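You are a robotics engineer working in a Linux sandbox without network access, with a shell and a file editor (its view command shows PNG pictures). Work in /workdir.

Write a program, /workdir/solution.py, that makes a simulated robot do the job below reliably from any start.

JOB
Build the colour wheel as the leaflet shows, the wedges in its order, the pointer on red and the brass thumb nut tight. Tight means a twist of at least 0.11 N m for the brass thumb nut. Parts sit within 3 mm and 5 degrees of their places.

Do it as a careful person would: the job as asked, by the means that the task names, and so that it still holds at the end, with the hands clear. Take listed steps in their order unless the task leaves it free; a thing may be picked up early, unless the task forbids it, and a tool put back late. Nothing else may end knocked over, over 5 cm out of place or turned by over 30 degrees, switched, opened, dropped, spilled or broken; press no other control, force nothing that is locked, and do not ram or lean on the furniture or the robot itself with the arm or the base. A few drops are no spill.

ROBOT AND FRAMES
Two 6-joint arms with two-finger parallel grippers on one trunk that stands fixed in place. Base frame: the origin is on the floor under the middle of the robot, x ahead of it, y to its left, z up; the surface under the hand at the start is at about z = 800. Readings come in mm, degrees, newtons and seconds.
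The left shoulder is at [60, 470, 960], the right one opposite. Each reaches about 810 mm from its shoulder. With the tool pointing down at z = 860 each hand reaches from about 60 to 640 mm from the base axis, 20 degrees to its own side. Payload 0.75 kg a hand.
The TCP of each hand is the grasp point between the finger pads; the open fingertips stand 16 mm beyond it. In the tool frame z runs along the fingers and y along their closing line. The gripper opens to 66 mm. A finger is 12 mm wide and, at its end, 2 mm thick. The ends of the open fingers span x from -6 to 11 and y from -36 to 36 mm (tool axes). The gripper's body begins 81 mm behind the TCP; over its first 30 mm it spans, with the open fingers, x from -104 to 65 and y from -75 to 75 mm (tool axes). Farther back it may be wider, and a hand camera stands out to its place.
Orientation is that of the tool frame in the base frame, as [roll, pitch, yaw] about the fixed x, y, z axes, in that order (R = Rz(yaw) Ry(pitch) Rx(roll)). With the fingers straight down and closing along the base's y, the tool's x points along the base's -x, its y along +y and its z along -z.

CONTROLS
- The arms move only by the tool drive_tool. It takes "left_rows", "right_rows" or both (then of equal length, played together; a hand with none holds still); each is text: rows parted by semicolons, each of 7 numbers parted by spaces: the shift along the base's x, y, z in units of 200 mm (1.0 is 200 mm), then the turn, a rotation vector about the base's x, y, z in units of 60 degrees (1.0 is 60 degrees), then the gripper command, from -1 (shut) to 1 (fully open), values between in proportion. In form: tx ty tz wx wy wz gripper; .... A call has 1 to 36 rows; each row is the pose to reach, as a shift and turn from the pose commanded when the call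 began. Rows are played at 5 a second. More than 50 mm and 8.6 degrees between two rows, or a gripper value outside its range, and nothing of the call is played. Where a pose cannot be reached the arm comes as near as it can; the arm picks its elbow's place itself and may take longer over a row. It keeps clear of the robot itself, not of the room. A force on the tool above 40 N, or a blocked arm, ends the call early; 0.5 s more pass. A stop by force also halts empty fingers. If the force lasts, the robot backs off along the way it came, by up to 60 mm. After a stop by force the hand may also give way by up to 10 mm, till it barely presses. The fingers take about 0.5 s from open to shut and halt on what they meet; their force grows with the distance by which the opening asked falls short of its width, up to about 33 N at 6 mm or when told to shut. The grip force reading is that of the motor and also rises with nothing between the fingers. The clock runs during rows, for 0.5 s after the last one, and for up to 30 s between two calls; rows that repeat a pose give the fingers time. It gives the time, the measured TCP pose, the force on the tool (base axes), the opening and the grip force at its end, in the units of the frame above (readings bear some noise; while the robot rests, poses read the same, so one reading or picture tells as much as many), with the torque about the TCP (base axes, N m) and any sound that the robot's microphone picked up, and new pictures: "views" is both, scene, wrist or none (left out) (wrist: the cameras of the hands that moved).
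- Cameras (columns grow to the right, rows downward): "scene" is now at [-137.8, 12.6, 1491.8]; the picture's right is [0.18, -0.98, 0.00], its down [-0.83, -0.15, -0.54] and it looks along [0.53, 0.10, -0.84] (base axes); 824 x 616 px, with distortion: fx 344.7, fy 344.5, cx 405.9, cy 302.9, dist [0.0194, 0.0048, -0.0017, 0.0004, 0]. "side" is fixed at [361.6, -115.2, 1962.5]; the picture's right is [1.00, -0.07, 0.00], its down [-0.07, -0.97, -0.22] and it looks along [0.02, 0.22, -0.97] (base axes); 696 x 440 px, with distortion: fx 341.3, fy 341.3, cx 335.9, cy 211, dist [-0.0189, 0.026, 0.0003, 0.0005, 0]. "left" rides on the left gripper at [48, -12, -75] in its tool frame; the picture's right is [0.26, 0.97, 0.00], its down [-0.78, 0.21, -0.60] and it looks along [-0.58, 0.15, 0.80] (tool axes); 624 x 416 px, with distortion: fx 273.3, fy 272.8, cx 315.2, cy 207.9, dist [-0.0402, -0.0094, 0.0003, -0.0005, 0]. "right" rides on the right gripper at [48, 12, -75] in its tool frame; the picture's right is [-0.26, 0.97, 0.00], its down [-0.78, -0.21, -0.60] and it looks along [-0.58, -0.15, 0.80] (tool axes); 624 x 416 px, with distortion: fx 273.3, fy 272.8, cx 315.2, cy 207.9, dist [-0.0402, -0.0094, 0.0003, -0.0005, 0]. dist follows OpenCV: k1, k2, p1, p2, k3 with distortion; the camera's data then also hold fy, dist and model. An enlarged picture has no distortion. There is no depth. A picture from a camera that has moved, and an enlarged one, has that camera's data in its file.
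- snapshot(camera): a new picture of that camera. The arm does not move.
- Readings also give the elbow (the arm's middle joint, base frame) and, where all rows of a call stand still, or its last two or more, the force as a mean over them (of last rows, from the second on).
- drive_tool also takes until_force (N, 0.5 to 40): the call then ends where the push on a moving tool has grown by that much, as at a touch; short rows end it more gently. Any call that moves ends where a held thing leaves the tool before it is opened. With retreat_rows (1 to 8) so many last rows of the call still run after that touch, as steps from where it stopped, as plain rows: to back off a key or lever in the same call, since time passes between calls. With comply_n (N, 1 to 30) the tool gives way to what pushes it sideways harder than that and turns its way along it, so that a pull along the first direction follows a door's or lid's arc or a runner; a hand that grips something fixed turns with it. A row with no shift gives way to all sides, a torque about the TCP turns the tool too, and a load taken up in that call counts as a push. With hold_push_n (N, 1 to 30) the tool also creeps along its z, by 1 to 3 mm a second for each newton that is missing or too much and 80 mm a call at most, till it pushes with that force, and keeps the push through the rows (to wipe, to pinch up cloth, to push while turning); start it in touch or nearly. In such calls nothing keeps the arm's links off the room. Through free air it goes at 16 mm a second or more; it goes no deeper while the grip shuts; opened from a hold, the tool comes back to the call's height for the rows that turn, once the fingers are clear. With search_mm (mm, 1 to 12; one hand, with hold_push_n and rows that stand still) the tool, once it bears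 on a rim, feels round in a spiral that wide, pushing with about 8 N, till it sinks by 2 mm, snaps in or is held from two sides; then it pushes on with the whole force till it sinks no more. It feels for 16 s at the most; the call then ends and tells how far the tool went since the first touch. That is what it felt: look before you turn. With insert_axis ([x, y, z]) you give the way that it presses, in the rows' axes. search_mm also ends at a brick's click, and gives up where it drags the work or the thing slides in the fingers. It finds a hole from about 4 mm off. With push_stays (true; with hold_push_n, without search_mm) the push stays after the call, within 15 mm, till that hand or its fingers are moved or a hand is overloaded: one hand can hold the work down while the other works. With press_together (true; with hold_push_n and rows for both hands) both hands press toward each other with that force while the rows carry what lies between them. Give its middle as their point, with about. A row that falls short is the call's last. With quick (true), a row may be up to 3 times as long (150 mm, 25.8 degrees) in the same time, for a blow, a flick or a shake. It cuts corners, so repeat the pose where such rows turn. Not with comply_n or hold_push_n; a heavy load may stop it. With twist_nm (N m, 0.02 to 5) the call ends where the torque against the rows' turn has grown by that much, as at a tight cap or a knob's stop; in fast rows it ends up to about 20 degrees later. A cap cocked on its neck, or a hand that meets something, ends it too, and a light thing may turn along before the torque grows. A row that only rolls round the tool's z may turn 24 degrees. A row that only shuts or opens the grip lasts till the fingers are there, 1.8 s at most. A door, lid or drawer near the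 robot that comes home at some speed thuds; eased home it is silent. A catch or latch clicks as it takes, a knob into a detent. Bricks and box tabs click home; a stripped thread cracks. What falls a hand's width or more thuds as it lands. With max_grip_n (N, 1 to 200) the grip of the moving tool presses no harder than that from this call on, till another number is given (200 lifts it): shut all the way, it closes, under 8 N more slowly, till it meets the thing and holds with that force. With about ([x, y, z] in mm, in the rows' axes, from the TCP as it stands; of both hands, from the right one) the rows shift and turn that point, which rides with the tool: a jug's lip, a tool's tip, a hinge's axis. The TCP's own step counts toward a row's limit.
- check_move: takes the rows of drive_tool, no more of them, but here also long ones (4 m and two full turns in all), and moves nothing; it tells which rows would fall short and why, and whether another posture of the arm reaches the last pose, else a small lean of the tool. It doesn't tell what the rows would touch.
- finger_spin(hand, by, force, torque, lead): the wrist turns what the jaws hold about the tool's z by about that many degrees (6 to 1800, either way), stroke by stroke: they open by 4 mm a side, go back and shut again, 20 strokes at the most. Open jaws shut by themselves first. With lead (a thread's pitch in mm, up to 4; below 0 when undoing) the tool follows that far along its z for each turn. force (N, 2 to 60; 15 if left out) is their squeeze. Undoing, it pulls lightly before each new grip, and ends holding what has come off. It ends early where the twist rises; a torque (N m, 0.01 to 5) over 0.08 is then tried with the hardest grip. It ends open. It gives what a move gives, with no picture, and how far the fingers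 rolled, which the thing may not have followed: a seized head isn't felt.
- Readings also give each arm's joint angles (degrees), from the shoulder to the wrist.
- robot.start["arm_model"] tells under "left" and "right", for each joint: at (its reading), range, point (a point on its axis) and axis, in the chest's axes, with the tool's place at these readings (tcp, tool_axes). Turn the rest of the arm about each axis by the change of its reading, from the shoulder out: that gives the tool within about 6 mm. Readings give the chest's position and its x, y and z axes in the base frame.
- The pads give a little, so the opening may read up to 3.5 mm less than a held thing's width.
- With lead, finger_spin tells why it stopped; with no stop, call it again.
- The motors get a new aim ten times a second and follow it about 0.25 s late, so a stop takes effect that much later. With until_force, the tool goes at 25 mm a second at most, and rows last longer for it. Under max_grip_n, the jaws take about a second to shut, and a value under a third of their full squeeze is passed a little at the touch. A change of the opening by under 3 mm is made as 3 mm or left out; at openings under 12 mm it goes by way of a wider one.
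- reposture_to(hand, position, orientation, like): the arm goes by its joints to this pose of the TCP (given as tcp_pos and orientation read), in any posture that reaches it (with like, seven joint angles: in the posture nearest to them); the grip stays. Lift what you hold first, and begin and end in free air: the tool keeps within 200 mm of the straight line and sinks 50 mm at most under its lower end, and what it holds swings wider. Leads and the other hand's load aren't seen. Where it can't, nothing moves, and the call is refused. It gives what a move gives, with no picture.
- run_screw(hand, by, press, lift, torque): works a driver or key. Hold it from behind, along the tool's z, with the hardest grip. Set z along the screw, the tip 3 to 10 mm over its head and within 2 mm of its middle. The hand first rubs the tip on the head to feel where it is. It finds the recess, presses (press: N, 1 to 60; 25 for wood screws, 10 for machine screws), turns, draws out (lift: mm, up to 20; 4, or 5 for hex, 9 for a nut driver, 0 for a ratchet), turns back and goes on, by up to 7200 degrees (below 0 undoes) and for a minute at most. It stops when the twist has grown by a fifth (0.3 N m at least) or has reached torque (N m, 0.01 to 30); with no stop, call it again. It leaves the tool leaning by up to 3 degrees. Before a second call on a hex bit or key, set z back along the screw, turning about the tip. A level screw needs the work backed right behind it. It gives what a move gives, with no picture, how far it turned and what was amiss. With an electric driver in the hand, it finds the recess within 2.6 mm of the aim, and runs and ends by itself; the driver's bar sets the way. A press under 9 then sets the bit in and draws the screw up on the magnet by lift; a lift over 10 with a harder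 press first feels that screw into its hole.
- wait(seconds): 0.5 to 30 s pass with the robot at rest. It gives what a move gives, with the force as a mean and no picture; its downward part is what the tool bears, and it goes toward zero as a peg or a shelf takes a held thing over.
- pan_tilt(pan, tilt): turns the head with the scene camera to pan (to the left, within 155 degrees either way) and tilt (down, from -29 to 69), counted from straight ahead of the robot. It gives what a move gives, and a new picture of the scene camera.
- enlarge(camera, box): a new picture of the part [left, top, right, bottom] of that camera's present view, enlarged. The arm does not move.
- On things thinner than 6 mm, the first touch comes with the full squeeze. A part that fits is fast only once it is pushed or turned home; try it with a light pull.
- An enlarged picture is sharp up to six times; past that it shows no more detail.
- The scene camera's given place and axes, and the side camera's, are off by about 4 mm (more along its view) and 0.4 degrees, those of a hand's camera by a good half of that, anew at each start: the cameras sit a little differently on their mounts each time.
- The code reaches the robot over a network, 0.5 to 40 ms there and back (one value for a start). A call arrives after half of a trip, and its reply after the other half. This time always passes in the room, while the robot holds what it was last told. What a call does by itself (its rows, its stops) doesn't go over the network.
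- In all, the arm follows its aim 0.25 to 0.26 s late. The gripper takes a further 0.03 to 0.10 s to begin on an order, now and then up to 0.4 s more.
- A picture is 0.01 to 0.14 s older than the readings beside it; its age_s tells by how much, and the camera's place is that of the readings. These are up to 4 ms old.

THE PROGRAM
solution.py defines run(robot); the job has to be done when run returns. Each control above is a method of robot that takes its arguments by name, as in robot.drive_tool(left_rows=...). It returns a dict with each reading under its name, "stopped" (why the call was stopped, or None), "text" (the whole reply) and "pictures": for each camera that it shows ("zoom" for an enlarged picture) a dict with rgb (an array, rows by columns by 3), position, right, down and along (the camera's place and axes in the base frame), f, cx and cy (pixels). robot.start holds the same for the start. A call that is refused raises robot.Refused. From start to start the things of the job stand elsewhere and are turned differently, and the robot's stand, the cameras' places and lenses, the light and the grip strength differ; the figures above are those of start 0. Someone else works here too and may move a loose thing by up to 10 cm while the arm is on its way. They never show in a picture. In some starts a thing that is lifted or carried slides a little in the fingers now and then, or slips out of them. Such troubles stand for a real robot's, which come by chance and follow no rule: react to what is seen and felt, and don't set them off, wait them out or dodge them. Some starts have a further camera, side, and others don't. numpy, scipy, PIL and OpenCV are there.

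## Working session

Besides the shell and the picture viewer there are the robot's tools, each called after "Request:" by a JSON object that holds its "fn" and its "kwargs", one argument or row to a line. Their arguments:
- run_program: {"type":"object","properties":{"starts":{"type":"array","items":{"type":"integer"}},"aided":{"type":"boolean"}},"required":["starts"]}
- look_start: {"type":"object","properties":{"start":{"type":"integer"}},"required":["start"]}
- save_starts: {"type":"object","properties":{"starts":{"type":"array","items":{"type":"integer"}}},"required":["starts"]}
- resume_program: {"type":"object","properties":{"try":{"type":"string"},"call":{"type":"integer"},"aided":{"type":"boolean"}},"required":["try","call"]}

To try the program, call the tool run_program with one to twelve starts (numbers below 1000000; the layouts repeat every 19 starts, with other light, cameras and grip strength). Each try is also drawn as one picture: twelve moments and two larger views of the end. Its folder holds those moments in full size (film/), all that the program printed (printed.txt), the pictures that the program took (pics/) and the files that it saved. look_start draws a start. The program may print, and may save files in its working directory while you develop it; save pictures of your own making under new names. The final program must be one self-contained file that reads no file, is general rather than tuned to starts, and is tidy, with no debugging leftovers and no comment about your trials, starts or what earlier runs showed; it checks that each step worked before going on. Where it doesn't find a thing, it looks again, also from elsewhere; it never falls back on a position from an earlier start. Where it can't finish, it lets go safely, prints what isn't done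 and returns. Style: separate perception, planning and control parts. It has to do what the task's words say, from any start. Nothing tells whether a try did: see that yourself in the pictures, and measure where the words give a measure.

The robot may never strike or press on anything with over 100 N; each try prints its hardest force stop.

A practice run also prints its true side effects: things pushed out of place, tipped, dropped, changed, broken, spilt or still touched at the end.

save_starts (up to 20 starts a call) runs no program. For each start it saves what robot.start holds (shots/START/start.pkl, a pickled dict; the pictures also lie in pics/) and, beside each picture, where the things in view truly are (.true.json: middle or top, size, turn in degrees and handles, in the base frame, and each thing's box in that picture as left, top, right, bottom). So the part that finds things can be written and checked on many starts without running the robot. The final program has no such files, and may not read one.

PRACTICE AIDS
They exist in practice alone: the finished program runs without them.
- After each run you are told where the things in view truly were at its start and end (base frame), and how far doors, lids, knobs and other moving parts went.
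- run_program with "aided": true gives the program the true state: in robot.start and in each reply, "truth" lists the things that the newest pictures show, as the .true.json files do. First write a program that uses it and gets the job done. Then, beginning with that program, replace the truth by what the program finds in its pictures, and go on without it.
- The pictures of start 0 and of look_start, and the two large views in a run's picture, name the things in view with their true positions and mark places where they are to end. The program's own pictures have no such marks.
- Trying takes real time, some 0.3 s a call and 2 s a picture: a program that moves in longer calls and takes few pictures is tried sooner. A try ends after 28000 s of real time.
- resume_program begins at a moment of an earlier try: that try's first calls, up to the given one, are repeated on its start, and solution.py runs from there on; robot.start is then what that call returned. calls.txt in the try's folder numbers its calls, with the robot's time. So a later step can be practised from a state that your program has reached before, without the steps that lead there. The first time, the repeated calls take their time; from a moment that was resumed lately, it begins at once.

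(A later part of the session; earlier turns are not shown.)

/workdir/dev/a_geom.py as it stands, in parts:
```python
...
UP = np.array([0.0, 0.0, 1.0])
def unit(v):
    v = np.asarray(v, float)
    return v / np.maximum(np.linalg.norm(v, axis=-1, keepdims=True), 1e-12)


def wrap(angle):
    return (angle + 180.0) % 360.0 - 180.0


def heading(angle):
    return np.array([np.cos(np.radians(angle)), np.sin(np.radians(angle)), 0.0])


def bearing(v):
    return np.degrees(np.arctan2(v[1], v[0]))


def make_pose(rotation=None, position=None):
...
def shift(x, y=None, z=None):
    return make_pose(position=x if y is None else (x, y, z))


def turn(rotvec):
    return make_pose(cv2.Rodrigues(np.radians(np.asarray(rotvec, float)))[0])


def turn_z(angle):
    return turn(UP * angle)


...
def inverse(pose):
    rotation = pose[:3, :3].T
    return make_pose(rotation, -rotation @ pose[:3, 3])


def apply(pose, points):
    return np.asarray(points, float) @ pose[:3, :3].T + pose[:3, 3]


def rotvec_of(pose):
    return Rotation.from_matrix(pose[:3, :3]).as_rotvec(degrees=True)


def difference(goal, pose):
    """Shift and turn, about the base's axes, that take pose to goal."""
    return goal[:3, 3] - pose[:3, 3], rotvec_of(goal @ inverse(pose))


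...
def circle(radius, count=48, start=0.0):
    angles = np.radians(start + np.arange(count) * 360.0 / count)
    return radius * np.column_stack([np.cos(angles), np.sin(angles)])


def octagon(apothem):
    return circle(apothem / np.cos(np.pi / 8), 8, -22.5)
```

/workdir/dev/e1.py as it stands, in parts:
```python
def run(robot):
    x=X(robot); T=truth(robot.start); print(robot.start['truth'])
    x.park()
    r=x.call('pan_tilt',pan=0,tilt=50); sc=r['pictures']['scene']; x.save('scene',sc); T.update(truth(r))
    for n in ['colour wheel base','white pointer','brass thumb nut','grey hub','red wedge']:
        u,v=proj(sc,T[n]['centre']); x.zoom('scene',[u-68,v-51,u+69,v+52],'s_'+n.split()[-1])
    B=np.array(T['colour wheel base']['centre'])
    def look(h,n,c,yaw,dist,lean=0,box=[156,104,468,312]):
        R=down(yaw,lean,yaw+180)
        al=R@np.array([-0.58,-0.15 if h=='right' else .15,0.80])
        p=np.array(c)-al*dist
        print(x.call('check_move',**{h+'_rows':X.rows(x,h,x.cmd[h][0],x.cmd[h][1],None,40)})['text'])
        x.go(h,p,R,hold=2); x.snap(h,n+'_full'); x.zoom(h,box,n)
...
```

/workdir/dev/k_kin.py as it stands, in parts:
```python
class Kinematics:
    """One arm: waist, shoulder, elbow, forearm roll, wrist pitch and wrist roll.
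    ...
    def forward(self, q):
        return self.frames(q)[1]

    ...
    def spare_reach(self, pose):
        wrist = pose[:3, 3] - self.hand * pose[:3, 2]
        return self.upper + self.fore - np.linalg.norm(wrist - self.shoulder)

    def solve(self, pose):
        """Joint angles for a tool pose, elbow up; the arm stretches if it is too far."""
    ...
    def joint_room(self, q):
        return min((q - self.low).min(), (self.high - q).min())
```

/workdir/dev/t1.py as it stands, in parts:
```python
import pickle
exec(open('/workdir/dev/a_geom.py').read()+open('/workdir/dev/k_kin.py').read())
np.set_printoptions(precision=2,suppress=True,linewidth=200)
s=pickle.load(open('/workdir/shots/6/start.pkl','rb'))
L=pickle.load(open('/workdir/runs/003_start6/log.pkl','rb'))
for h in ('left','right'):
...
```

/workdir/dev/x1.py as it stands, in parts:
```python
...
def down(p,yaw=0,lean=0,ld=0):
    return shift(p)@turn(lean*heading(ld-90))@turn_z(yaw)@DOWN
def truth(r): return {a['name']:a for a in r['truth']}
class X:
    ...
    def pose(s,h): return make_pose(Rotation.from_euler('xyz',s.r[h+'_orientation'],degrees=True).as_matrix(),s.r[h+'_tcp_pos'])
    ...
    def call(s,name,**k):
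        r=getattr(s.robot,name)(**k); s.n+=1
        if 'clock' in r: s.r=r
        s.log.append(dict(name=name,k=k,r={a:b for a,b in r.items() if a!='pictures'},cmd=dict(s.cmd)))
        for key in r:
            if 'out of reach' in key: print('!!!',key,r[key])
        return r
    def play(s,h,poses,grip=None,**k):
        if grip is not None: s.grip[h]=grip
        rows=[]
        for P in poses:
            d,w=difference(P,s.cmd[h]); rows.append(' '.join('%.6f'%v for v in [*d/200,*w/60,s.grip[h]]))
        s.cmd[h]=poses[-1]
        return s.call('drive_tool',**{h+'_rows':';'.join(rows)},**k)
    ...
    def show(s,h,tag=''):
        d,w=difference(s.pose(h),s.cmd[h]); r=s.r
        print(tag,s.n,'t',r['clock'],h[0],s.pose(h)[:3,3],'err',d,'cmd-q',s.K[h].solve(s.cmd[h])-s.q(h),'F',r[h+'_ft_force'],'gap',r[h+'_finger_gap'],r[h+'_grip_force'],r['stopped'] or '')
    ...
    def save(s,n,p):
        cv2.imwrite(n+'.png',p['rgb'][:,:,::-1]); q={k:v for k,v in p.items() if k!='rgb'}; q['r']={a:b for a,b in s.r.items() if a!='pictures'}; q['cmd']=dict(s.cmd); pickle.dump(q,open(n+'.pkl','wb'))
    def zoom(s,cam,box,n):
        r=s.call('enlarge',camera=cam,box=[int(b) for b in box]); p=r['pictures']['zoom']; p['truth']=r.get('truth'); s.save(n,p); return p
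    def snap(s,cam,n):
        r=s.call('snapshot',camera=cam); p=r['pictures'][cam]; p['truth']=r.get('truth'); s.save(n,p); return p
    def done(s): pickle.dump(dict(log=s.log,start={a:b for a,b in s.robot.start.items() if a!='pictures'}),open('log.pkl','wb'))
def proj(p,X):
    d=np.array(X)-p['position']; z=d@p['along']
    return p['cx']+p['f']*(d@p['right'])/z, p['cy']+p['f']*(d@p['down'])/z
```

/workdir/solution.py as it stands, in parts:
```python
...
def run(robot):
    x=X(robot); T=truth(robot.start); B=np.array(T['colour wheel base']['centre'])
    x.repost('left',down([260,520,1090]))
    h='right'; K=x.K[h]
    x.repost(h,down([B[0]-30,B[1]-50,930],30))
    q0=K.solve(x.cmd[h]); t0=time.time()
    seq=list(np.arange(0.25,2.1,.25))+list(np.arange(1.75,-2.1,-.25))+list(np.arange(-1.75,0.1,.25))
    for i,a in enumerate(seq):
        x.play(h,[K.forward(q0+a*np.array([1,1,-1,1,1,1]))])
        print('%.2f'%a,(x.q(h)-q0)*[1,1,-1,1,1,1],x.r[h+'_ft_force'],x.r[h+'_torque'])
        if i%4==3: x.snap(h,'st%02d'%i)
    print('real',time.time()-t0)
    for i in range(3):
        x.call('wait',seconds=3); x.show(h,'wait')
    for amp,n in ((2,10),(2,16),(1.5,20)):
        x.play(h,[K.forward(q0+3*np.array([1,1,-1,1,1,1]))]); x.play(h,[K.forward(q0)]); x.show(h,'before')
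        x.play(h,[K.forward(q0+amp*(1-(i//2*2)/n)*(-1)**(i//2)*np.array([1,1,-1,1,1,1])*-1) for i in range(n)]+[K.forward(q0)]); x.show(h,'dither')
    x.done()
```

```bash
cd /workdir/dev; cat > b_shapes.py <<'E'
# =============================================================================
# The kit and the gripper as solids
# =============================================================================

class Edges:
    """Points on a solid's edges that a camera should see, in the solid's frame."""

    OUTLINE, CREASE, HOLE, RIM = range(4)

    def __init__(self, pieces):
        pieces = [p for p in pieces if len(p[0])] or [(np.zeros((0, 3)),) * 3 + (0,)]
        self.points = np.concatenate([p[0] for p in pieces])
        self.tangents, self.outward = (
            np.concatenate([np.broadcast_to(p[i], p[0].shape) for p in pieces]) for i in (1, 2))
        self.kinds = np.concatenate([np.broadcast_to(p[3], len(p[0])) for p in pieces])


def along_line(a, b, spacing, margin=1.5):
    length = np.linalg.norm(b - a)
    margin = margin if length > 5 * margin else 0.0
    count = max(1, int(round((length - 2 * margin) / spacing)))
    steps = margin + (np.arange(count) + 0.5) * (length - 2 * margin) / count
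    return a + np.outer(steps / length, b - a)


class Hull:
    """A convex solid, kept as its corners and its face planes."""

    def __init__(self, corners):
        self.corners = np.asarray(corners, float)
        planes = ConvexHull(self.corners).equations
        self.planes = planes[np.unique(planes.round(4), axis=0, return_index=True)[1]]

    def depth(self, points):
        """How far outside the solid the points lie (below zero inside)."""
        return (points @ self.planes[:, :3].T + self.planes[:, 3]).max(axis=1)

    def hides(self, eye, points, grow):
        """Which points the solid, grown by so much, covers from the eye."""
        start = self.planes[:, :3] @ eye + self.planes[:, 3] - grow
        slope = (points - eye) @ self.planes[:, :3].T
        with np.errstate(divide="ignore", invalid="ignore"):
            cross = -start / slope
        enter = np.where(slope < 0, cross, -np.inf).max(axis=1)
        leave = np.where(slope >= 0, cross, np.inf).min(axis=1)
        return np.maximum(enter, 0) < np.minimum(leave, 1)


def prism_corners(outline, low, high):
    return np.array([[x, y, z] for z in (low, high) for x, y in outline], float)


class Prism:
    """An outline (anticlockwise) drawn out along z, with its origin at half height."""

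    def __init__(self, outline, height, hole=0.0, bevel=0.0, pieces=None):
        self.outline = np.asarray(outline, float)
        self.height, self.hole, self.bevel = height, hole, bevel
        self.corners = prism_corners(self.outline, -height / 2, height / 2)
        self.hulls = [Hull(prism_corners(piece, -height / 2, height / 2))
                      for piece in pieces or [self.outline]]
        self.radius = np.linalg.norm(self.outline, axis=1).max()

    def edges(self, eye, spacing):
        starts = np.column_stack([self.outline, np.zeros(len(self.outline))])
        ends = np.roll(starts, -1, axis=0)
        tangents = unit(ends - starts)
        normals = np.cross(tangents, UP)
        facing = np.sum(unit(eye - starts) * normals, axis=1)
        half, pieces = self.height / 2, []
        for side in (1, -1):
            lift, lid_seen = side * half * UP, side * eye[2] > half
            for a, b, tangent, normal, face in zip(starts, ends, tangents, normals, facing):
                if not (lid_seen or face > 0):
                    continue
                points = along_line(a, b, spacing) + lift
                view = unit(eye - points[len(points) // 2])
                outward = unit(normal + side * UP)
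                if lid_seen and face > 0:
                    if min(face, side * view[2]) > 0.12:
                        points = points - 0.3 * self.bevel * (normal + side * UP)
                        pieces.append((points, tangent, outward, Edges.CREASE))
                else:
                    pieces.append((self._rounded(points, view, normal, side * UP),
                                   tangent, outward, Edges.OUTLINE))
            if lid_seen and self.hole:
                ring = np.column_stack([circle(1.0, 24), np.zeros(24)])
                pieces.append((ring * self.hole + lift, np.cross(UP, ring), -ring, Edges.HOLE))
        for i, corner in enumerate(starts):
            before, after = normals[i - 1], normals[i]
            if np.cross(before, after)[2] <= 0:
                continue
            points = along_line(corner - half * UP, corner + half * UP, spacing)
            if (facing[i - 1] > 0) != (facing[i] > 0):
                pieces.append((self._rounded(points, unit(eye - corner), before, after),
                               UP, unit(before + after), Edges.OUTLINE))
            elif min(facing[i - 1], facing[i]) > 0.12 and before @ after < 0.8:
                pieces.append((points - 0.3 * self.bevel * (before + after), UP,
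                               unit(before + after), Edges.CREASE))
        return Edges(pieces)

    def _rounded(self, points, view, a, b):
        """Where the eye grazes the rounded edge between the faces with normals a and b."""
        if a @ b > 0.9:
            return points
        graze = unit(np.cross(np.cross(a, b), view))
        graze = graze * np.sign(graze @ (a + b))
        return points + self.bevel * (graze - (a + b) / (1 + a @ b))


class Tray:
    """The wheel's base. Its origin is on the post's axis, on the pockets' floor."""

    def __init__(self, outer=96.0, pocket_out=91.5, pocket_in=43.0, inner=39.5, spoke=1.5,
                 wall=6.0):
        self.wall, self.outer = wall, outer
        slope, inset = np.tan(np.pi / 8), spoke / np.cos(np.pi / 8)
        pocket = np.array([[x, side * (x * slope - inset)] for x, side in
                           ((pocket_in, -1), (pocket_out, -1), (pocket_out, 1), (pocket_in, 1))])
        loops = [apply(turn_z(45 * i), np.column_stack([pocket, np.zeros(4)]))[:, :2]
                 for i in range(8)] + [octagon(inner), octagon(outer)[::-1]]
        self.lines = [(np.r_[a, wall], np.r_[b, wall])
                      for loop in loops for a, b in zip(loop, np.roll(loop, -1, axis=0))]
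        self.hulls = [Hull(prism_corners(circle(6.0, 8), 0.0, 56.0))]

    def edges(self, eye, spacing):
        pieces = []
        for a, b in self.lines:
            tangent = unit(b - a)
            off_wall = np.cross(UP, tangent)
            wall_seen = unit(eye - (a + b) / 2) @ off_wall
            if not 0.0 < wall_seen < 0.3:
                pieces.append((along_line(a, b, spacing), tangent, off_wall, Edges.RIM))
        return Edges(pieces)


def wedge_shape(length=47.0, narrow=15.5, bevel=0.8):
    wide = narrow + length * np.tan(np.pi / 8)
    x = length / 2
    return Prism([(-x, -narrow), (x, -wide), (x, wide), (-x, narrow)], 22.0, bevel=bevel)


def pointer_shape():
    arc = circle(15.0, 10, 0.0)
    arc = np.array([15.0 * heading(a)[:2] for a in np.linspace(36.87, 143.13, 9)])
    tail, tip = [(-34, 9), (-34, -9)], [(66, -1.5), (66, 1.5)]
    return Prism([*tip, *arc, *tail, *-arc], 10.0, hole=6.5,
                 pieces=[circle(15.0, 16), [*tail, (0, -9), (0, 9)], [*tip, (12, 9), (12, -9)]])


E
cat > c_track.py <<'E'
# =============================================================================
# Perception: pictures, and fitting solids to them
# =============================================================================

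class View:
    """A picture with its camera."""

    def __init__(self, picture):
        self.image = cv2.GaussianBlur(picture["rgb"].astype(np.float32), (0, 0), 0.7)
        self.height, self.width = self.image.shape[:2]
        axes = np.column_stack([picture["right"], picture["down"], picture["along"]])
        self.pose = make_pose(Rotation.from_matrix(axes).as_matrix(), picture["position"])
        self.focal = np.array([picture["f"], picture.get("fy", picture["f"])], float)
        self.centre = np.array([picture["cx"], picture["cy"]], float)
        self.dist = np.array(picture.get("dist", np.zeros(5)), float)

    def pixels(self, points):
        """Where points of the camera's frame show in the picture."""
        xy = points[:, :2] / np.maximum(points[:, 2:], 1.0)
        if self.dist.any():
            k1, k2, p1, p2, k3 = self.dist
            x, y = xy.T
            r2 = np.minimum(x * x + y * y, 2.8)
            xy = (xy * (1 + r2 * (k1 + r2 * (k2 + r2 * k3)))[:, None]
                  + np.column_stack([2 * p1 * x * y + p2 * (r2 + 2 * x * x),
                                     2 * p2 * x * y + p1 * (r2 + 2 * y * y)]))
        return xy * self.focal + self.centre

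    def project(self, points):
        return self.pixels(apply(inverse(self.pose), np.atleast_2d(points)))

    def on_level(self, pixels, z):
        """The points at height z that these pixels show."""
        matrix = np.array([[self.focal[0], 0, self.centre[0]], [0, self.focal[1], self.centre[1]],
                           [0, 0, 1]])
        xy = cv2.undistortPoints(np.array(pixels, float).reshape(-1, 1, 2), matrix, self.dist)[:, 0]
        rays = np.column_stack([xy, np.ones(len(xy))]) @ self.pose[:3, :3].T
        return self.pose[:3, 3] + rays * ((z - self.pose[2, 3]) / rays[:, 2])[:, None]

    def inside(self, pixels, margin=2):
        return np.all((pixels >= margin) & (pixels < [self.width - margin, self.height - margin]),
                      axis=-1)

    def sample(self, pixels):
        pixels = pixels.astype(np.float32)
        return cv2.remap(self.image, pixels[..., 0], pixels[..., 1], cv2.INTER_LINEAR,
                         borderMode=cv2.BORDER_REPLICATE)


E
cat > t2.py <<'E'
import pickle,sys,glob
from scipy.spatial import ConvexHull
from scipy.optimize import least_squares
exec(''.join(open('/workdir/dev/'+f).read() for f in ['a_geom.py','k_kin.py','b_shapes.py','c_track.py']))
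np.set_printoptions(precision=2,suppress=True,linewidth=200)
def load(n):
    p=pickle.load(open(n+'.pkl','rb')); p['rgb']=cv2.imread(n+'.png')[:,:,::-1]; v=View(p); v.p=p; return v
def match(v,shape,T,reach,spacing=3,occl=True):
    E=shape.edges(inverse(T)[:3,3],spacing); P=apply(T,E.points); uv=v.pixels(P)
    t=unit(v.pixels(apply(T,E.points+.1*E.tangents))-uv); n=np.c_[t[:,1],-t[:,0]]
    n*=np.sign(np.sum((v.pixels(apply(T,E.points+.1*E.outward))-uv)*n,1))[:,None]
    ks=np.arange(-reach-2,reach+2.01,.5); prof=v.sample(uv[:,None]+ks[None,:,None]*n[:,None])
    g=prof[:,4:]-prof[:,:-4]; k=ks[2:-2]
    resp=np.where((E.kinds==3)[:,None],-(g[...,0]+g[...,1])/2,np.linalg.norm(g,axis=2))
    i=np.clip((resp*np.exp(-.5*(k/reach)**2)).argmax(1),1,len(k)-2); a=np.arange(len(i))
    l,c,r=resp[a,i-1],resp[a,i],resp[a,i+1]; off=k[i]+.5*np.clip(.5*(l-r)/np.minimum(l-2*c+r,-1e-6),-1,1)
    return E,uv+off[:,None]*n,n,(c>12)&v.inside(uv),c
def upd(T,x): return T@shift(x[:3])@turn(x[3:6])
def fit(v,shape,T,reaches):
    for reach in reaches:
        E,q,n,ok,c=match(v,shape,T,reach)
        f=lambda x: np.sum((v.pixels(apply(upd(T,x),E.points[ok]))-q[ok])*n[ok],1)
        s=least_squares(f,np.zeros(6),loss='cauchy',f_scale=max(.3,reach/8)); T=upd(T,s.x)
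    return T,np.median(abs(s.fun)),(abs(s.fun)<1).sum(),len(ok)
def draw(v,shape,T,name=None,sc=2):
    im=cv2.resize(v.p['rgb'][:,:,::-1],None,fx=sc,fy=sc,interpolation=cv2.INTER_CUBIC); E=shape.edges(inverse(T)[:3,3],3)
    for u in v.pixels(apply(T,E.points)): cv2.circle(im,tuple(((u+.5)*sc-.5).round().astype(int)),1,(0,255,0),-1)
    return im
def coarse(v,shape,T,R=40):
    E=shape.edges(inverse(T)[:3,3],4); g=cv2.GaussianBlur(v.image[...,0],(0,0),2); g=np.maximum(g-cv2.GaussianBlur(g,(0,0),8),0)
    best=[]
    for yaw in (-4,-2,0,2,4):
        uv=v.pixels(apply(T@turn_z(yaw),E.points-1.5*E.outward)).round().astype(int); uv=uv[v.inside(uv)]
        G=np.pad(g,R); S=sum(G[y:y+2*R+1,x:x+2*R+1] for x,y in uv); j=np.unravel_index(S.argmax(),S.shape); best.append((S.max(),yaw,j))
    _,yaw,j=max(best); d=np.array([j[1]-R,j[0]-R])/v.focal
    return turn(np.degrees([-d[1],d[0],0]))@T@turn_z(yaw)
if __name__=='__main__':
    R='/workdir/runs/003_start6/'; Vs=[]; ims=[]
    for n in ['s_base','b1','b2','b3','b1_full','b2_full','b3_full']:
        v=load(R+n); T0=inverse(v.pose)@shift(366,20,821); T=coarse(v,Tray(),T0); T,*st=fit(v,Tray(),T,[12,8,5,3,2,2]); print(n,st,(v.pose@T)[:3,3],rotvec_of(v.pose@T)); Vs.append((v,T)); ims.append(draw(v,Tray(),T,sc=1)[:414,:624])
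    cv2.imwrite('/workdir/v/m.png',np.vstack([np.hstack(ims[1:4]),np.hstack(ims[4:7])]))
    # shape calibration
    par=np.array([91.5,43,39.5,1.5,0]); Vs=Vs[:4]
    for it in range(3):
        sh=Tray(96,*par[:4]); M=[]
        for v,T in Vs:
            eye=inverse(T)[:3,3]; ids=np.concatenate([[i]*len(along_line(a,b,3)) for i,(a,b) in enumerate(sh.lines) if not 0<unit(eye-(a+b)/2)@np.cross(UP,unit(b-a))<.3]); M.append(match(v,sh,T,2)+(ids,))
        def f(x):
            s2=Tray(96,*x[:4]); out=[]
            for j,((v,T),(E,q,n,ok,c,ids)) in enumerate(zip(Vs,M)):
                A=np.array([a for a,b in s2.lines])[ids]; P=E.points+E.outward*np.sum((A-E.points)*E.outward,1)[:,None]
                out.append((np.sum((v.pixels(apply(upd(T,x[5+6*j:]),P))-q)*n,1)+x[4])[ok])
            return np.concatenate(out)
        s=least_squares(f,np.r_[par,np.zeros(6*len(Vs))],loss='cauchy',f_scale=.3); par=s.x[:5]; Vs=[(v,upd(T,s.x[5+6*j:])) for j,(v,T) in enumerate(Vs)]; print(par,np.median(abs(s.fun)))
E
python3 t2.py
```

```text
s_base [np.float64(0.2604564234168697), np.int64(646), 678] [369.01  12.45 831.95] [ 0.04 -0.46 -0.36]
b1 [np.float64(0.1504099543159641), np.int64(558), 668] [368.33  31.67 825.65] [ 0.22 -2.17  3.74]
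b2 [np.float64(0.21287967428611154), np.int64(522), 658] [362.63  26.98 823.26] [ 0.06 -2.08  3.82]
b3 [np.float64(0.11581001936272514), np.int64(484), 593] [364.53  28.18 822.93] [ 0.28 -1.29  2.99]
b1_full [np.float64(0.15017445406229363), np.int64(544), 668] [368.29  31.45 825.34] [ 0.23 -2.09  3.73]
b2_full [np.float64(0.1731187006996814), np.int64(541), 658] [362.75  26.8  823.18] [-0.   -2.02  3.81]
b3_full [np.float64(0.13928222476126864), np.int64(488), 593] [364.87  28.08 823.08] [ 0.26 -1.3   2.97]
[91.33 42.92 39.25  1.37  0.14] 0.10701671208023197
[91.35 42.92 39.26  1.37  0.16] 0.1079048585090954
[91.34 42.92 39.26  1.37  0.15] 0.10973288053350469
```

View /workdir/v/m.png

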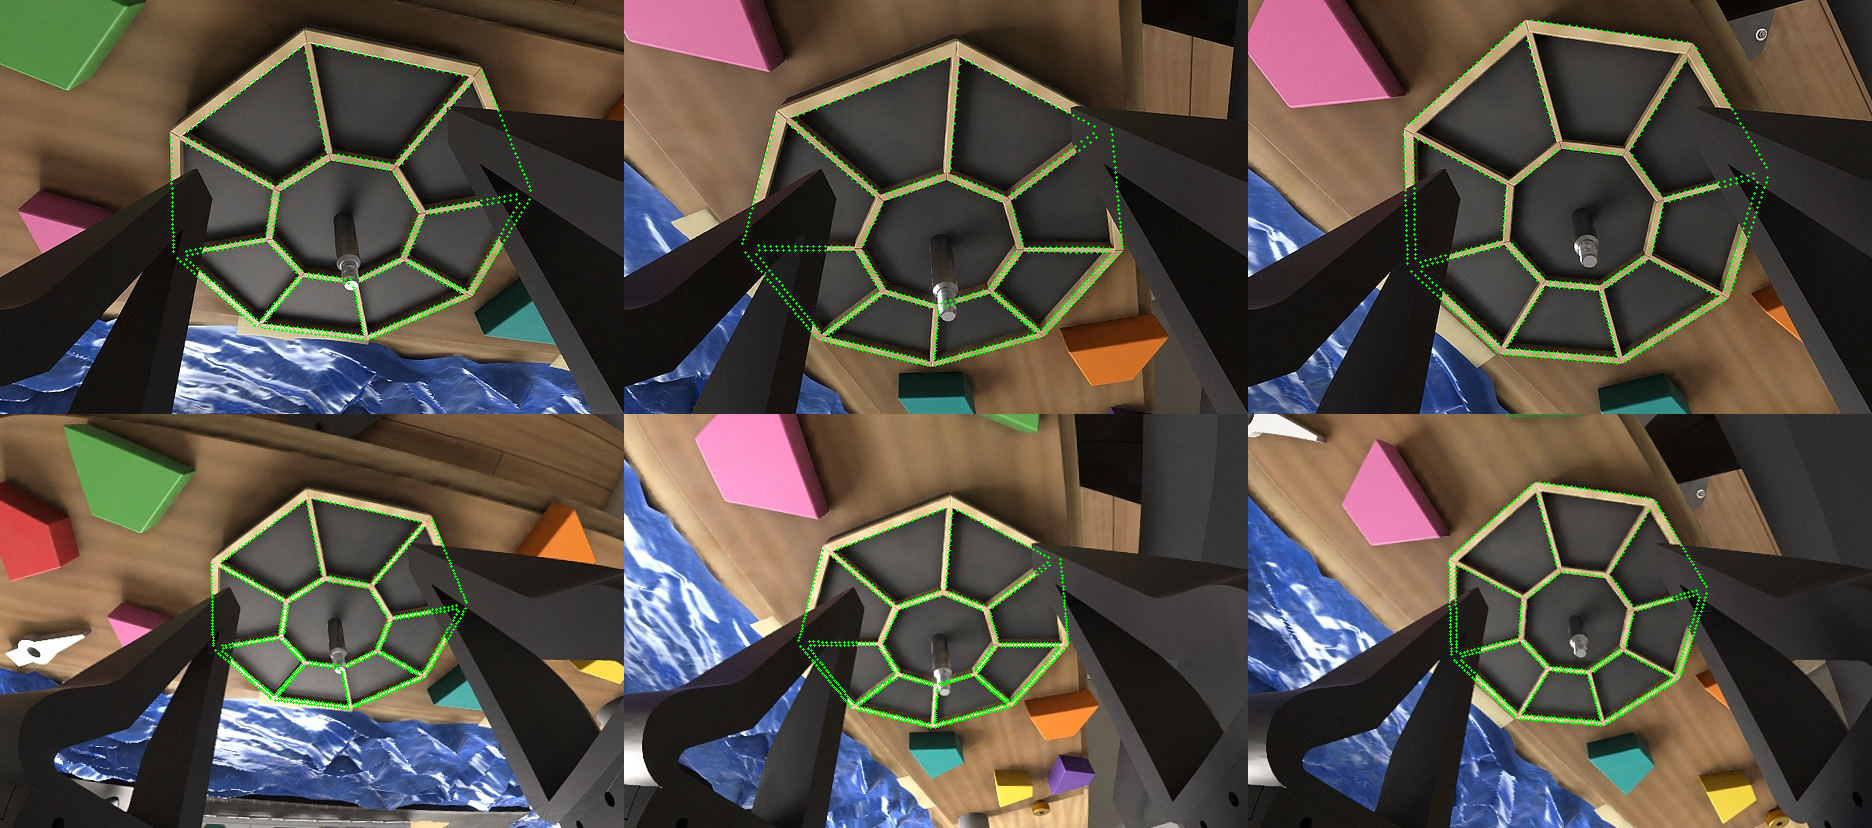

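```bash
cd /workdir/dev; sed -i 's/outer=96.0, pocket_out=91.5, pocket_in=43.0, inner=39.5, spoke=1.5/outer=96.0, pocket_out=91.35, pocket_in=42.9, inner=39.3, spoke=1.35/' b_shapes.py; cat > t3.py <<'E'
exec(open('/workdir/dev/t2.py').read().split("if __name__")[0])
R='/workdir/runs/004_start7/'; L=pickle.load(open(R+'log.pkl','rb')); s=L['start']; K=Kinematics(s['arm_model']['right'],np.array(s['chest position']))
B=shift(316,-80,821)
for f in sorted(glob.glob(R+'st*.png')):
    v=load(f[:-4]); T=coarse(v,Tray(),inverse(v.pose)@B); T,*st=fit(v,Tray(),T,[12,8,5,3,2,2]); r=v.p['r']; h='right'
    Tr=make_pose(Rotation.from_euler('xyz',r[h+'_orientation'],degrees=True).as_matrix(),r[h+'_tcp_pos']); M=inverse(Tr)@v.pose
    Tt=B@inverse(T)@inverse(M); print(f[-8:],st[1],*difference(Tt,Tr),K.solve(Tt)-K.solve(Tr))
print(M)
# close look at wall and post
R='/workdir/runs/003_start6/'; ims=[]
for n,box in [('s_base',(370,190,530,350)),('b2',(270,200,430,360)),('b3',(290,130,450,290))]:
    v=load(R+n); T=coarse(v,Tray(),inverse(v.pose)@shift(366,20,821)); T,*st=fit(v,Tray(),T,[12,8,5,3,2,2]); sc=4
    im=cv2.resize(v.p['rgb'][box[1]:box[3],box[0]:box[2],::-1],None,fx=sc,fy=sc,interpolation=cv2.INTER_CUBIC)
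    P=[np.c_[circle(r,24),np.full(24,z)] for r,z in [(6,0),(6,38),(4,54),(3,56)]]+[along_line(a,b,3)-[0,0,6] for a,b in Tray().lines]
    for u in v.pixels(apply(T,np.vstack(P))): cv2.circle(im,tuple(((u-box[:2]+.5)*sc-.5).round().astype(int)),1,(0,255,0),-1)
    ims.append(im)
cv2.imwrite('/workdir/v/m.png',np.hstack(ims))
E
python3 t3.py
```

```text
st03.png 480 [ 2.14 -4.41 -2.34] [-0.65  0.91 -1.33] [-0.81  0.36 -0.01  0.45  0.69  0.37]
st07.png 495 [ 2.32 -4.43 -1.62] [-0.66  1.05 -1.33] [-0.89  0.35 -0.14  0.58  0.9   0.25]
st11.png 480 [ 2.21 -4.15 -2.06] [-0.67  0.97 -1.36] [-0.81  0.41 -0.14  0.5   0.81  0.38]
st15.png 458 [ 1.83 -4.1  -2.21] [-0.62  0.99 -1.42] [-0.79  0.4  -0.11  0.53  0.77  0.42]
st19.png 443 [ 1.51 -4.25 -2.2 ] [-0.6   0.95 -1.45] [-0.75  0.35 -0.04  0.5   0.73  0.5 ]
st23.png 426 [ 1.51 -4.26 -2.29] [-0.58  0.95 -1.52] [-0.74  0.37 -0.07  0.48  0.74  0.57]
st27.png 446 [ 1.62 -4.   -2.79] [-0.58  0.95 -1.48] [-0.75  0.43 -0.04  0.5   0.64  0.53]
st31.png 460 [ 1.93 -4.36 -2.37] [-0.58  0.96 -1.42] [-0.81  0.35 -0.01  0.52  0.68  0.41]
[[ -0.26  -0.78  -0.58  47.75]
 [  0.97  -0.21  -0.15  12.71]
 [  0.    -0.6    0.8  -74.41]
 [  0.     0.     0.     1.  ]]
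```

View /workdir/v/m.png

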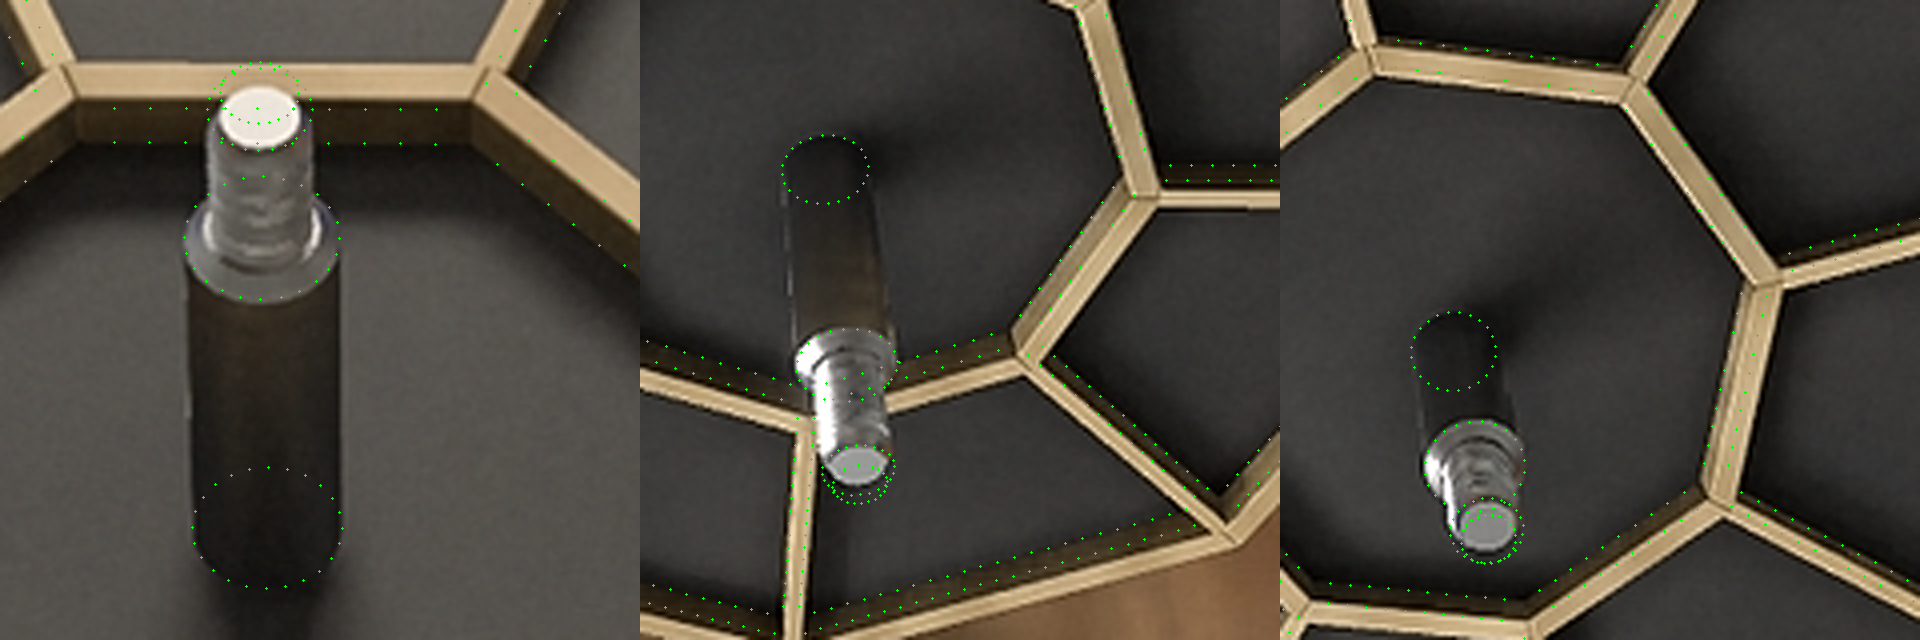

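```bash
cd /workdir/dev; cat > t4.py <<'E'
exec(open('/workdir/dev/t2.py').read().split("if __name__")[0])
R='/workdir/runs/003_start6/'
def toolview(n,h='left'):
    v=load(R+n); r=v.p['r']; Tr=make_pose(Rotation.from_euler('xyz',r[h+'_orientation'],degrees=True).as_matrix(),r[h+'_tcp_pos']); v.pose=inverse(Tr)@v.pose; return v
ims=[]
for n,y in (('open',-33),('half',-16.45),('open',33)):
    v=toolview(n); s=5
    Z,X=np.meshgrid(np.arange(-75,25,1/s),np.arange(-40,40,1/s),indexing='ij')
    uv=v.project(np.c_[X.ravel(),X.ravel()*0+y,Z.ravel()]).reshape(*X.shape,2).astype('f4')
    im=cv2.remap((255*(v.p['rgb'][:,:,::-1]/255.)**.5).astype('u1'),uv[...,0],uv[...,1],cv2.INTER_CUBIC)
    for z in range(-70,25,10): cv2.line(im,(0,(z+75)*s),(999,(z+75)*s),(0,200,0)); cv2.putText(im,str(z),(0,(z+75)*s),0,.4,(0,0,255))
    for x in range(-30,40,10): cv2.line(im,((x+40)*s,0),((x+40)*s,999),(0,200,0)); cv2.putText(im,str(x),((x+40)*s,12),0,.4,(0,0,255))
    ims.append(im)
print(v.pose)
cv2.imwrite('/workdir/v/m.png',np.hstack(ims))
E
python3 t4.py
```

```text
[[  0.26  -0.77  -0.58  48.17]
 [  0.97   0.21   0.15 -12.43]
 [  0.    -0.6    0.8  -74.94]
 [  0.     0.     0.     1.  ]]
```

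View /workdir/v/m.png

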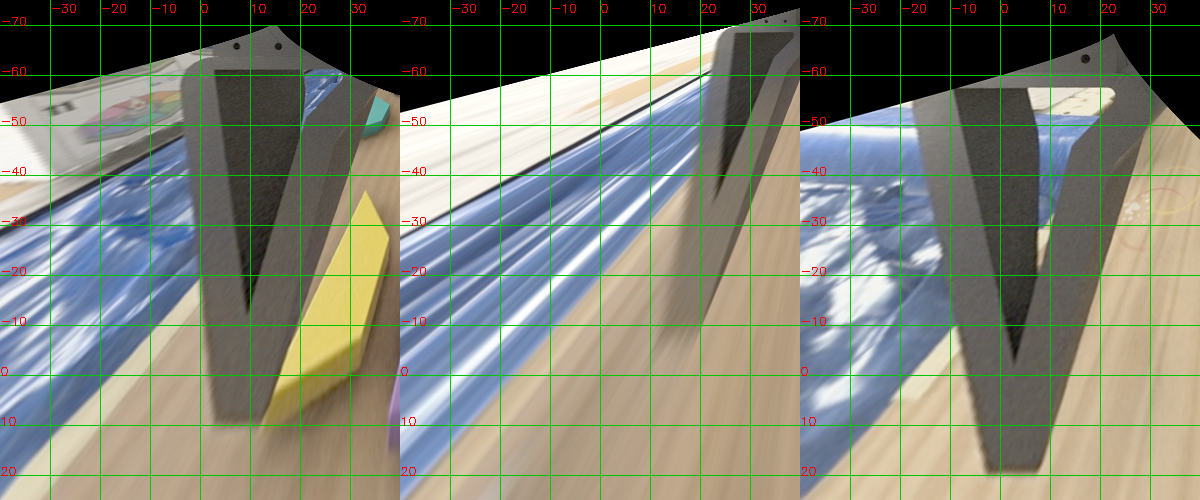

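```bash
cd /workdir/dev; cat > t5.py <<'E'
exec(open('/workdir/dev/t2.py').read().split("if __name__")[0])
def mk(p,r,h):
    v=View(p); v.p=p; Tr=make_pose(Rotation.from_euler('xyz',r[h+'_orientation'],degrees=True).as_matrix(),r[h+'_tcp_pos']); v.pose=inverse(Tr)@v.pose; v.gap=r[h+'_finger_gap']; v.h=h; return v
Vs=[]
for i in range(19):
    s=pickle.load(open(f'/workdir/shots/{i}/start.pkl','rb'))
    for h in ('left','right'): Vs.append(mk(s['pictures'][h],s,h))
print(np.mean([v.pose for v in Vs[::2]],0).round(4).tolist(),np.std([v.pose for v in Vs[::2]],0)[:3,3],np.mean([v.pose for v in Vs[1::2]],0).round(4).tolist())
def lines(par,gap):
    a0,a1,b0,zt,b1,t0,t1,b2=par; out=[]
    for s in (1,-1):
        f=lambda x,y,z: np.array([x,s*(gap/2+y),z])
        out+=[(f(a0,0,zt),f(a1,0,-30),[-1,0,0]),(f(a0,0,zt),f(b0,0,zt),[0,0,1]),(f(b2,t0,zt),f(b1,t1,-20),[1,s,0])]
    return out
W=[np.linspace(.08,.95,14),np.linspace(.2,.8,5),np.linspace(.08,.95,14)]*2
def pts(par,gap):
    L=lines(par,gap); return [np.vstack(a) for a in zip(*[(a+np.outer(w,b-a),np.tile(unit(b-a),(len(w),1)),np.tile(o,(len(w),1))) for (a,b,o),w in zip(L,W)])]
def m(v,par,d,reach):
    P,T,O=pts(par,v.gap); P=P-d; uv=v.project(P); t=unit(v.project(P+.1*T)-uv); n=np.c_[t[:,1],-t[:,0]]; n*=np.sign(np.sum((v.project(P+.1*O)-uv)*n,1))[:,None]
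    ks=np.arange(-reach-2,reach+2.01,.5); prof=v.sample(uv[:,None]+ks[None,:,None]*n[:,None]).max(2); g=(prof[:,4:]-prof[:,:-4]); k=ks[2:-2]
    resp=g*np.clip((110-prof[:,:-4])/50,0,1)
    i=np.clip((resp*np.exp(-.5*(k/reach)**2)).argmax(1),1,len(k)-2); a=np.arange(len(i)); l,c,r=g[a,i-1],g[a,i],g[a,i+1]
    return uv+(k[i]+.5*np.clip(.5*(l-r)/np.minimum(l-2*c+r,-1e-6),-1,1))[:,None]*n,n,c>15
par=np.array([-2.3,-10,8,16,18,2,16,8.]); D=np.zeros((len(Vs),3))
for reach in (20,14,10,6,4,3,2,2):
    M=[m(v,par,d,reach) for v,d in zip(Vs,D)]
    def f(x):
        P=pts(x[:8],66)[0]; D=x[8:].reshape(-1,3)
        return np.concatenate([np.sum((v.project(P-d)-q)*n,1)[ok] for v,d,(q,n,ok) in zip(Vs,D,M)]+[D.ravel()*.1,D.mean(0)*20,[(x[5]-2)*2,(x[7]-x[2])*2]])
    s=least_squares(f,np.r_[par,D.ravel()],loss='cauchy',f_scale=max(.4,reach/6),max_nfev=15); par=s.x[:8]; D=s.x[8:].reshape(-1,3); print(par,np.median(abs(s.fun)),D.std(0))
print(D[:12].T)
ims=[]
for v,d in list(zip(Vs,D))[:6]:
    im=(255*(v.p['rgb'][:,:,::-1]/255.)**.6).astype('u1').copy()
    for u in v.project(pts(par,66)[0]-d): cv2.circle(im,tuple(u.round().astype(int)),1,(0,255,0),-1)
    ims.append(im)
cv2.imwrite('/workdir/v/m.png',np.vstack([np.hstack(ims[:3]),np.hstack(ims[3:])]))
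E
python3 t5.py
```

```text
[[0.2561, -0.7756, -0.577, 47.6308], [0.9667, 0.2055, 0.1527, -12.63], [0.0002, -0.5968, 0.8024, -74.9334], [0.0, 0.0, 0.0, 1.0]] [0.25 0.15 0.14] [[-0.2561, -0.7756, -0.5769, 47.6879], [0.9667, -0.2055, -0.1528, 12.6513], [-0.0001, -0.5968, 0.8024, -74.3914], [0.0, 0.0, 0.0, 1.0]]
[-1.69 -9.62  7.95 16.39 15.94  2.22 16.55  8.21] 0.737593393069166 [1.78 1.57 2.14]
[-1.5  -9.97  8.51 16.3  16.4   1.18 14.8   8.51] 0.5064800611231627 [1.76 1.58 2.35]
[ -1.45 -10.21   8.57  16.22  16.33   1.09  15.03   8.56] 0.41231353049561703 [1.76 1.58 2.37]
[ -1.33 -10.51   8.53  16.15  16.28   1.28  15.21   8.52] 0.30856271606129004 [1.77 1.56 2.4 ]
[ -1.32 -10.64   8.5   16.12  16.22   1.39  15.41   8.5 ] 0.27348806762429706 [1.78 1.55 2.4 ]
[ -1.33 -10.72   8.52  16.14  16.17   1.34  15.56   8.52] 0.2398839795873906 [1.79 1.55 2.41]
[ -1.33 -10.77   8.51  16.15  16.16   1.34  15.65   8.51] 0.20724301727084443 [1.79 1.54 2.46]
[ -1.32 -10.77   8.55  16.14  16.17   1.24  15.62   8.55] 0.20434571133767887 [1.79 1.54 2.45]
[[-2.14 -0.97  1.93  1.26 -0.78 -2.68  1.88  3.03  2.73  2.45  1.87  2.54]
 [-1.23 -0.53  1.01  1.74 -1.3  -2.07 -0.07 -1.23 -0.4   0.22  0.67  1.94]
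 [ 1.44  6.29 -2.34 -1.67 -0.37  5.89 -0.27 -1.3  -6.14 -3.53 -4.81 -1.13]]
```

View /workdir/v/m.png

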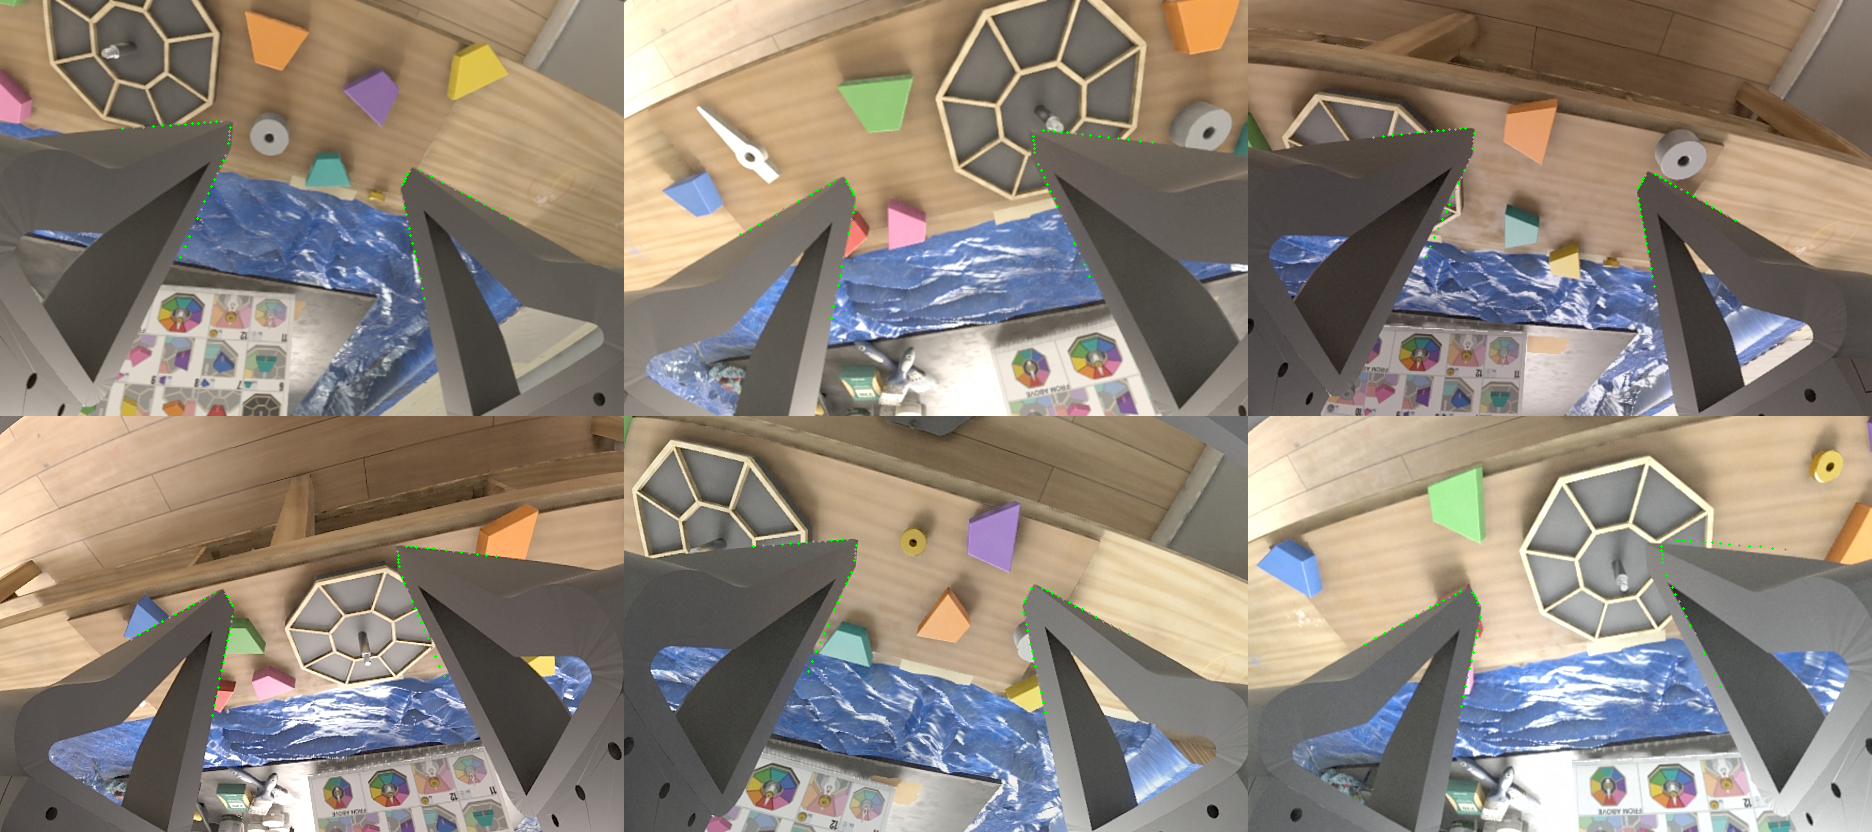

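```bash
cd /workdir/dev; cat >> x1.py <<'E'
def travel(x,h,T,grip=None,show=False,**k):
    K=x.K[h]; A=x.cmd[h]; qa,qb=K.solve(A),K.solve(T)
    for n in range(1,80):
        Ps=[]
        for i in range(1,n+1):
            P=K.forward(qa+(qb-qa)*i/n); P[2,3]=max(P[2,3],A[2,3]+(T[2,3]-A[2,3])*i/n) if i<n else P[2,3]; Ps.append(P)
        D=[difference(b,a) for a,b in zip([A]+Ps,Ps)]
        if max(np.linalg.norm(d) for d,w in D)<46 and max(np.linalg.norm(w) for d,w in D)<8.2: break
    while len(Ps)>14: x.play(h,Ps[:12],grip); Ps=Ps[12:]
    r=x.play(h,Ps,grip,**k)
    if show: x.show(h)
    return r
def reachable(x,h,p,yaw,lean0=0):
    K=x.K[h]; ld=bearing(np.array(p)-K.shoulder)
    for lean in range(lean0,50,3):
        T=down(p,yaw,lean,ld)
        if K.spare_reach(T)>8 and K.joint_room(K.solve(T))>5: return T
E
cat > e3.py <<'E'
def run(robot):
    x=X(robot); T=truth(robot.start); rng=np.random.default_rng(int(robot.start['left_tcp_pos'][0]*10))
    park={'left':down([260,520,1090]),'right':down([260,-520,1090])}
    for h in park: travel(x,h,park[h])
    r=x.call('pan_tilt',pan=0,tilt=50); sc=r['pictures']['scene']; sc['truth']=r['truth']; x.save('scene',sc); T.update(truth(r))
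    for n,(y0,y1) in dict(L=(-60,620),R=(-620,60)).items():
        uv=np.array([proj(sc,[a,b,810]) for a in (200,700) for b in (y0,y1)]); lo=np.maximum(uv.min(0),0); hi=np.minimum(uv.max(0),[824,616])
        x.zoom('scene',[*lo,*hi],'sv'+n)
    names=['white pointer','brass thumb nut','grey hub']+[n for n in T if 'wedge' in n and T[n]['tilt']>4][:1]
    for n in names:
        u,v=proj(sc,T[n]['centre']); x.zoom('scene',[u-68,v-51,u+69,v+52],'s_'+n.replace(' ','_'))
    B=np.array(T['colour wheel base']['centre'])
    for h in park:
        sg=1 if h=='left' else -1; K=x.K[h]; az=bearing(B-K.shoulder)
        P=down([B[0]-20,sg*560,900],0)
        if K.spare_reach(P)>5: travel(x,h,P); x.snap(h,'fing_'+h)
        for n in [n for n in T if n in names+['orange wedge','yellow wedge','blue wedge','red wedge'] and T[n]['centre'][1]*sg>0]:
            c=np.array(T[n]['centre']); a0=bearing(c-K.shoulder); yaw=T[n]['yaw']+90 if ('wedge' in n or 'pointer' in n) else a0
            if abs(wrap(yaw-a0))>90: yaw+=180
            P=reachable(x,h,[c[0],c[1],895],yaw)
            if P is not None: travel(x,h,P); x.snap(h,'h_%s_%s'%(h,n.replace(' ','_')))
        travel(x,h,shift(0,0,60)@x.cmd[h])
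        for i,(dy,dz,dd) in enumerate([(0,100,-60),(70,100,0),(-70,100,0),(0,220,-100)]):
            P=reachable(x,h,B+[0,0,dz]+dd*heading(az),az+dy,6 if i==3 else 0)
            if P is not None: travel(x,h,P); x.snap(h,'b_%s_%d'%(h,i))
        travel(x,h,park[h])
    x.done()
E
cat a_geom.py k_kin.py x1.py e3.py > ../solution.py
```

```text
(no output)
```

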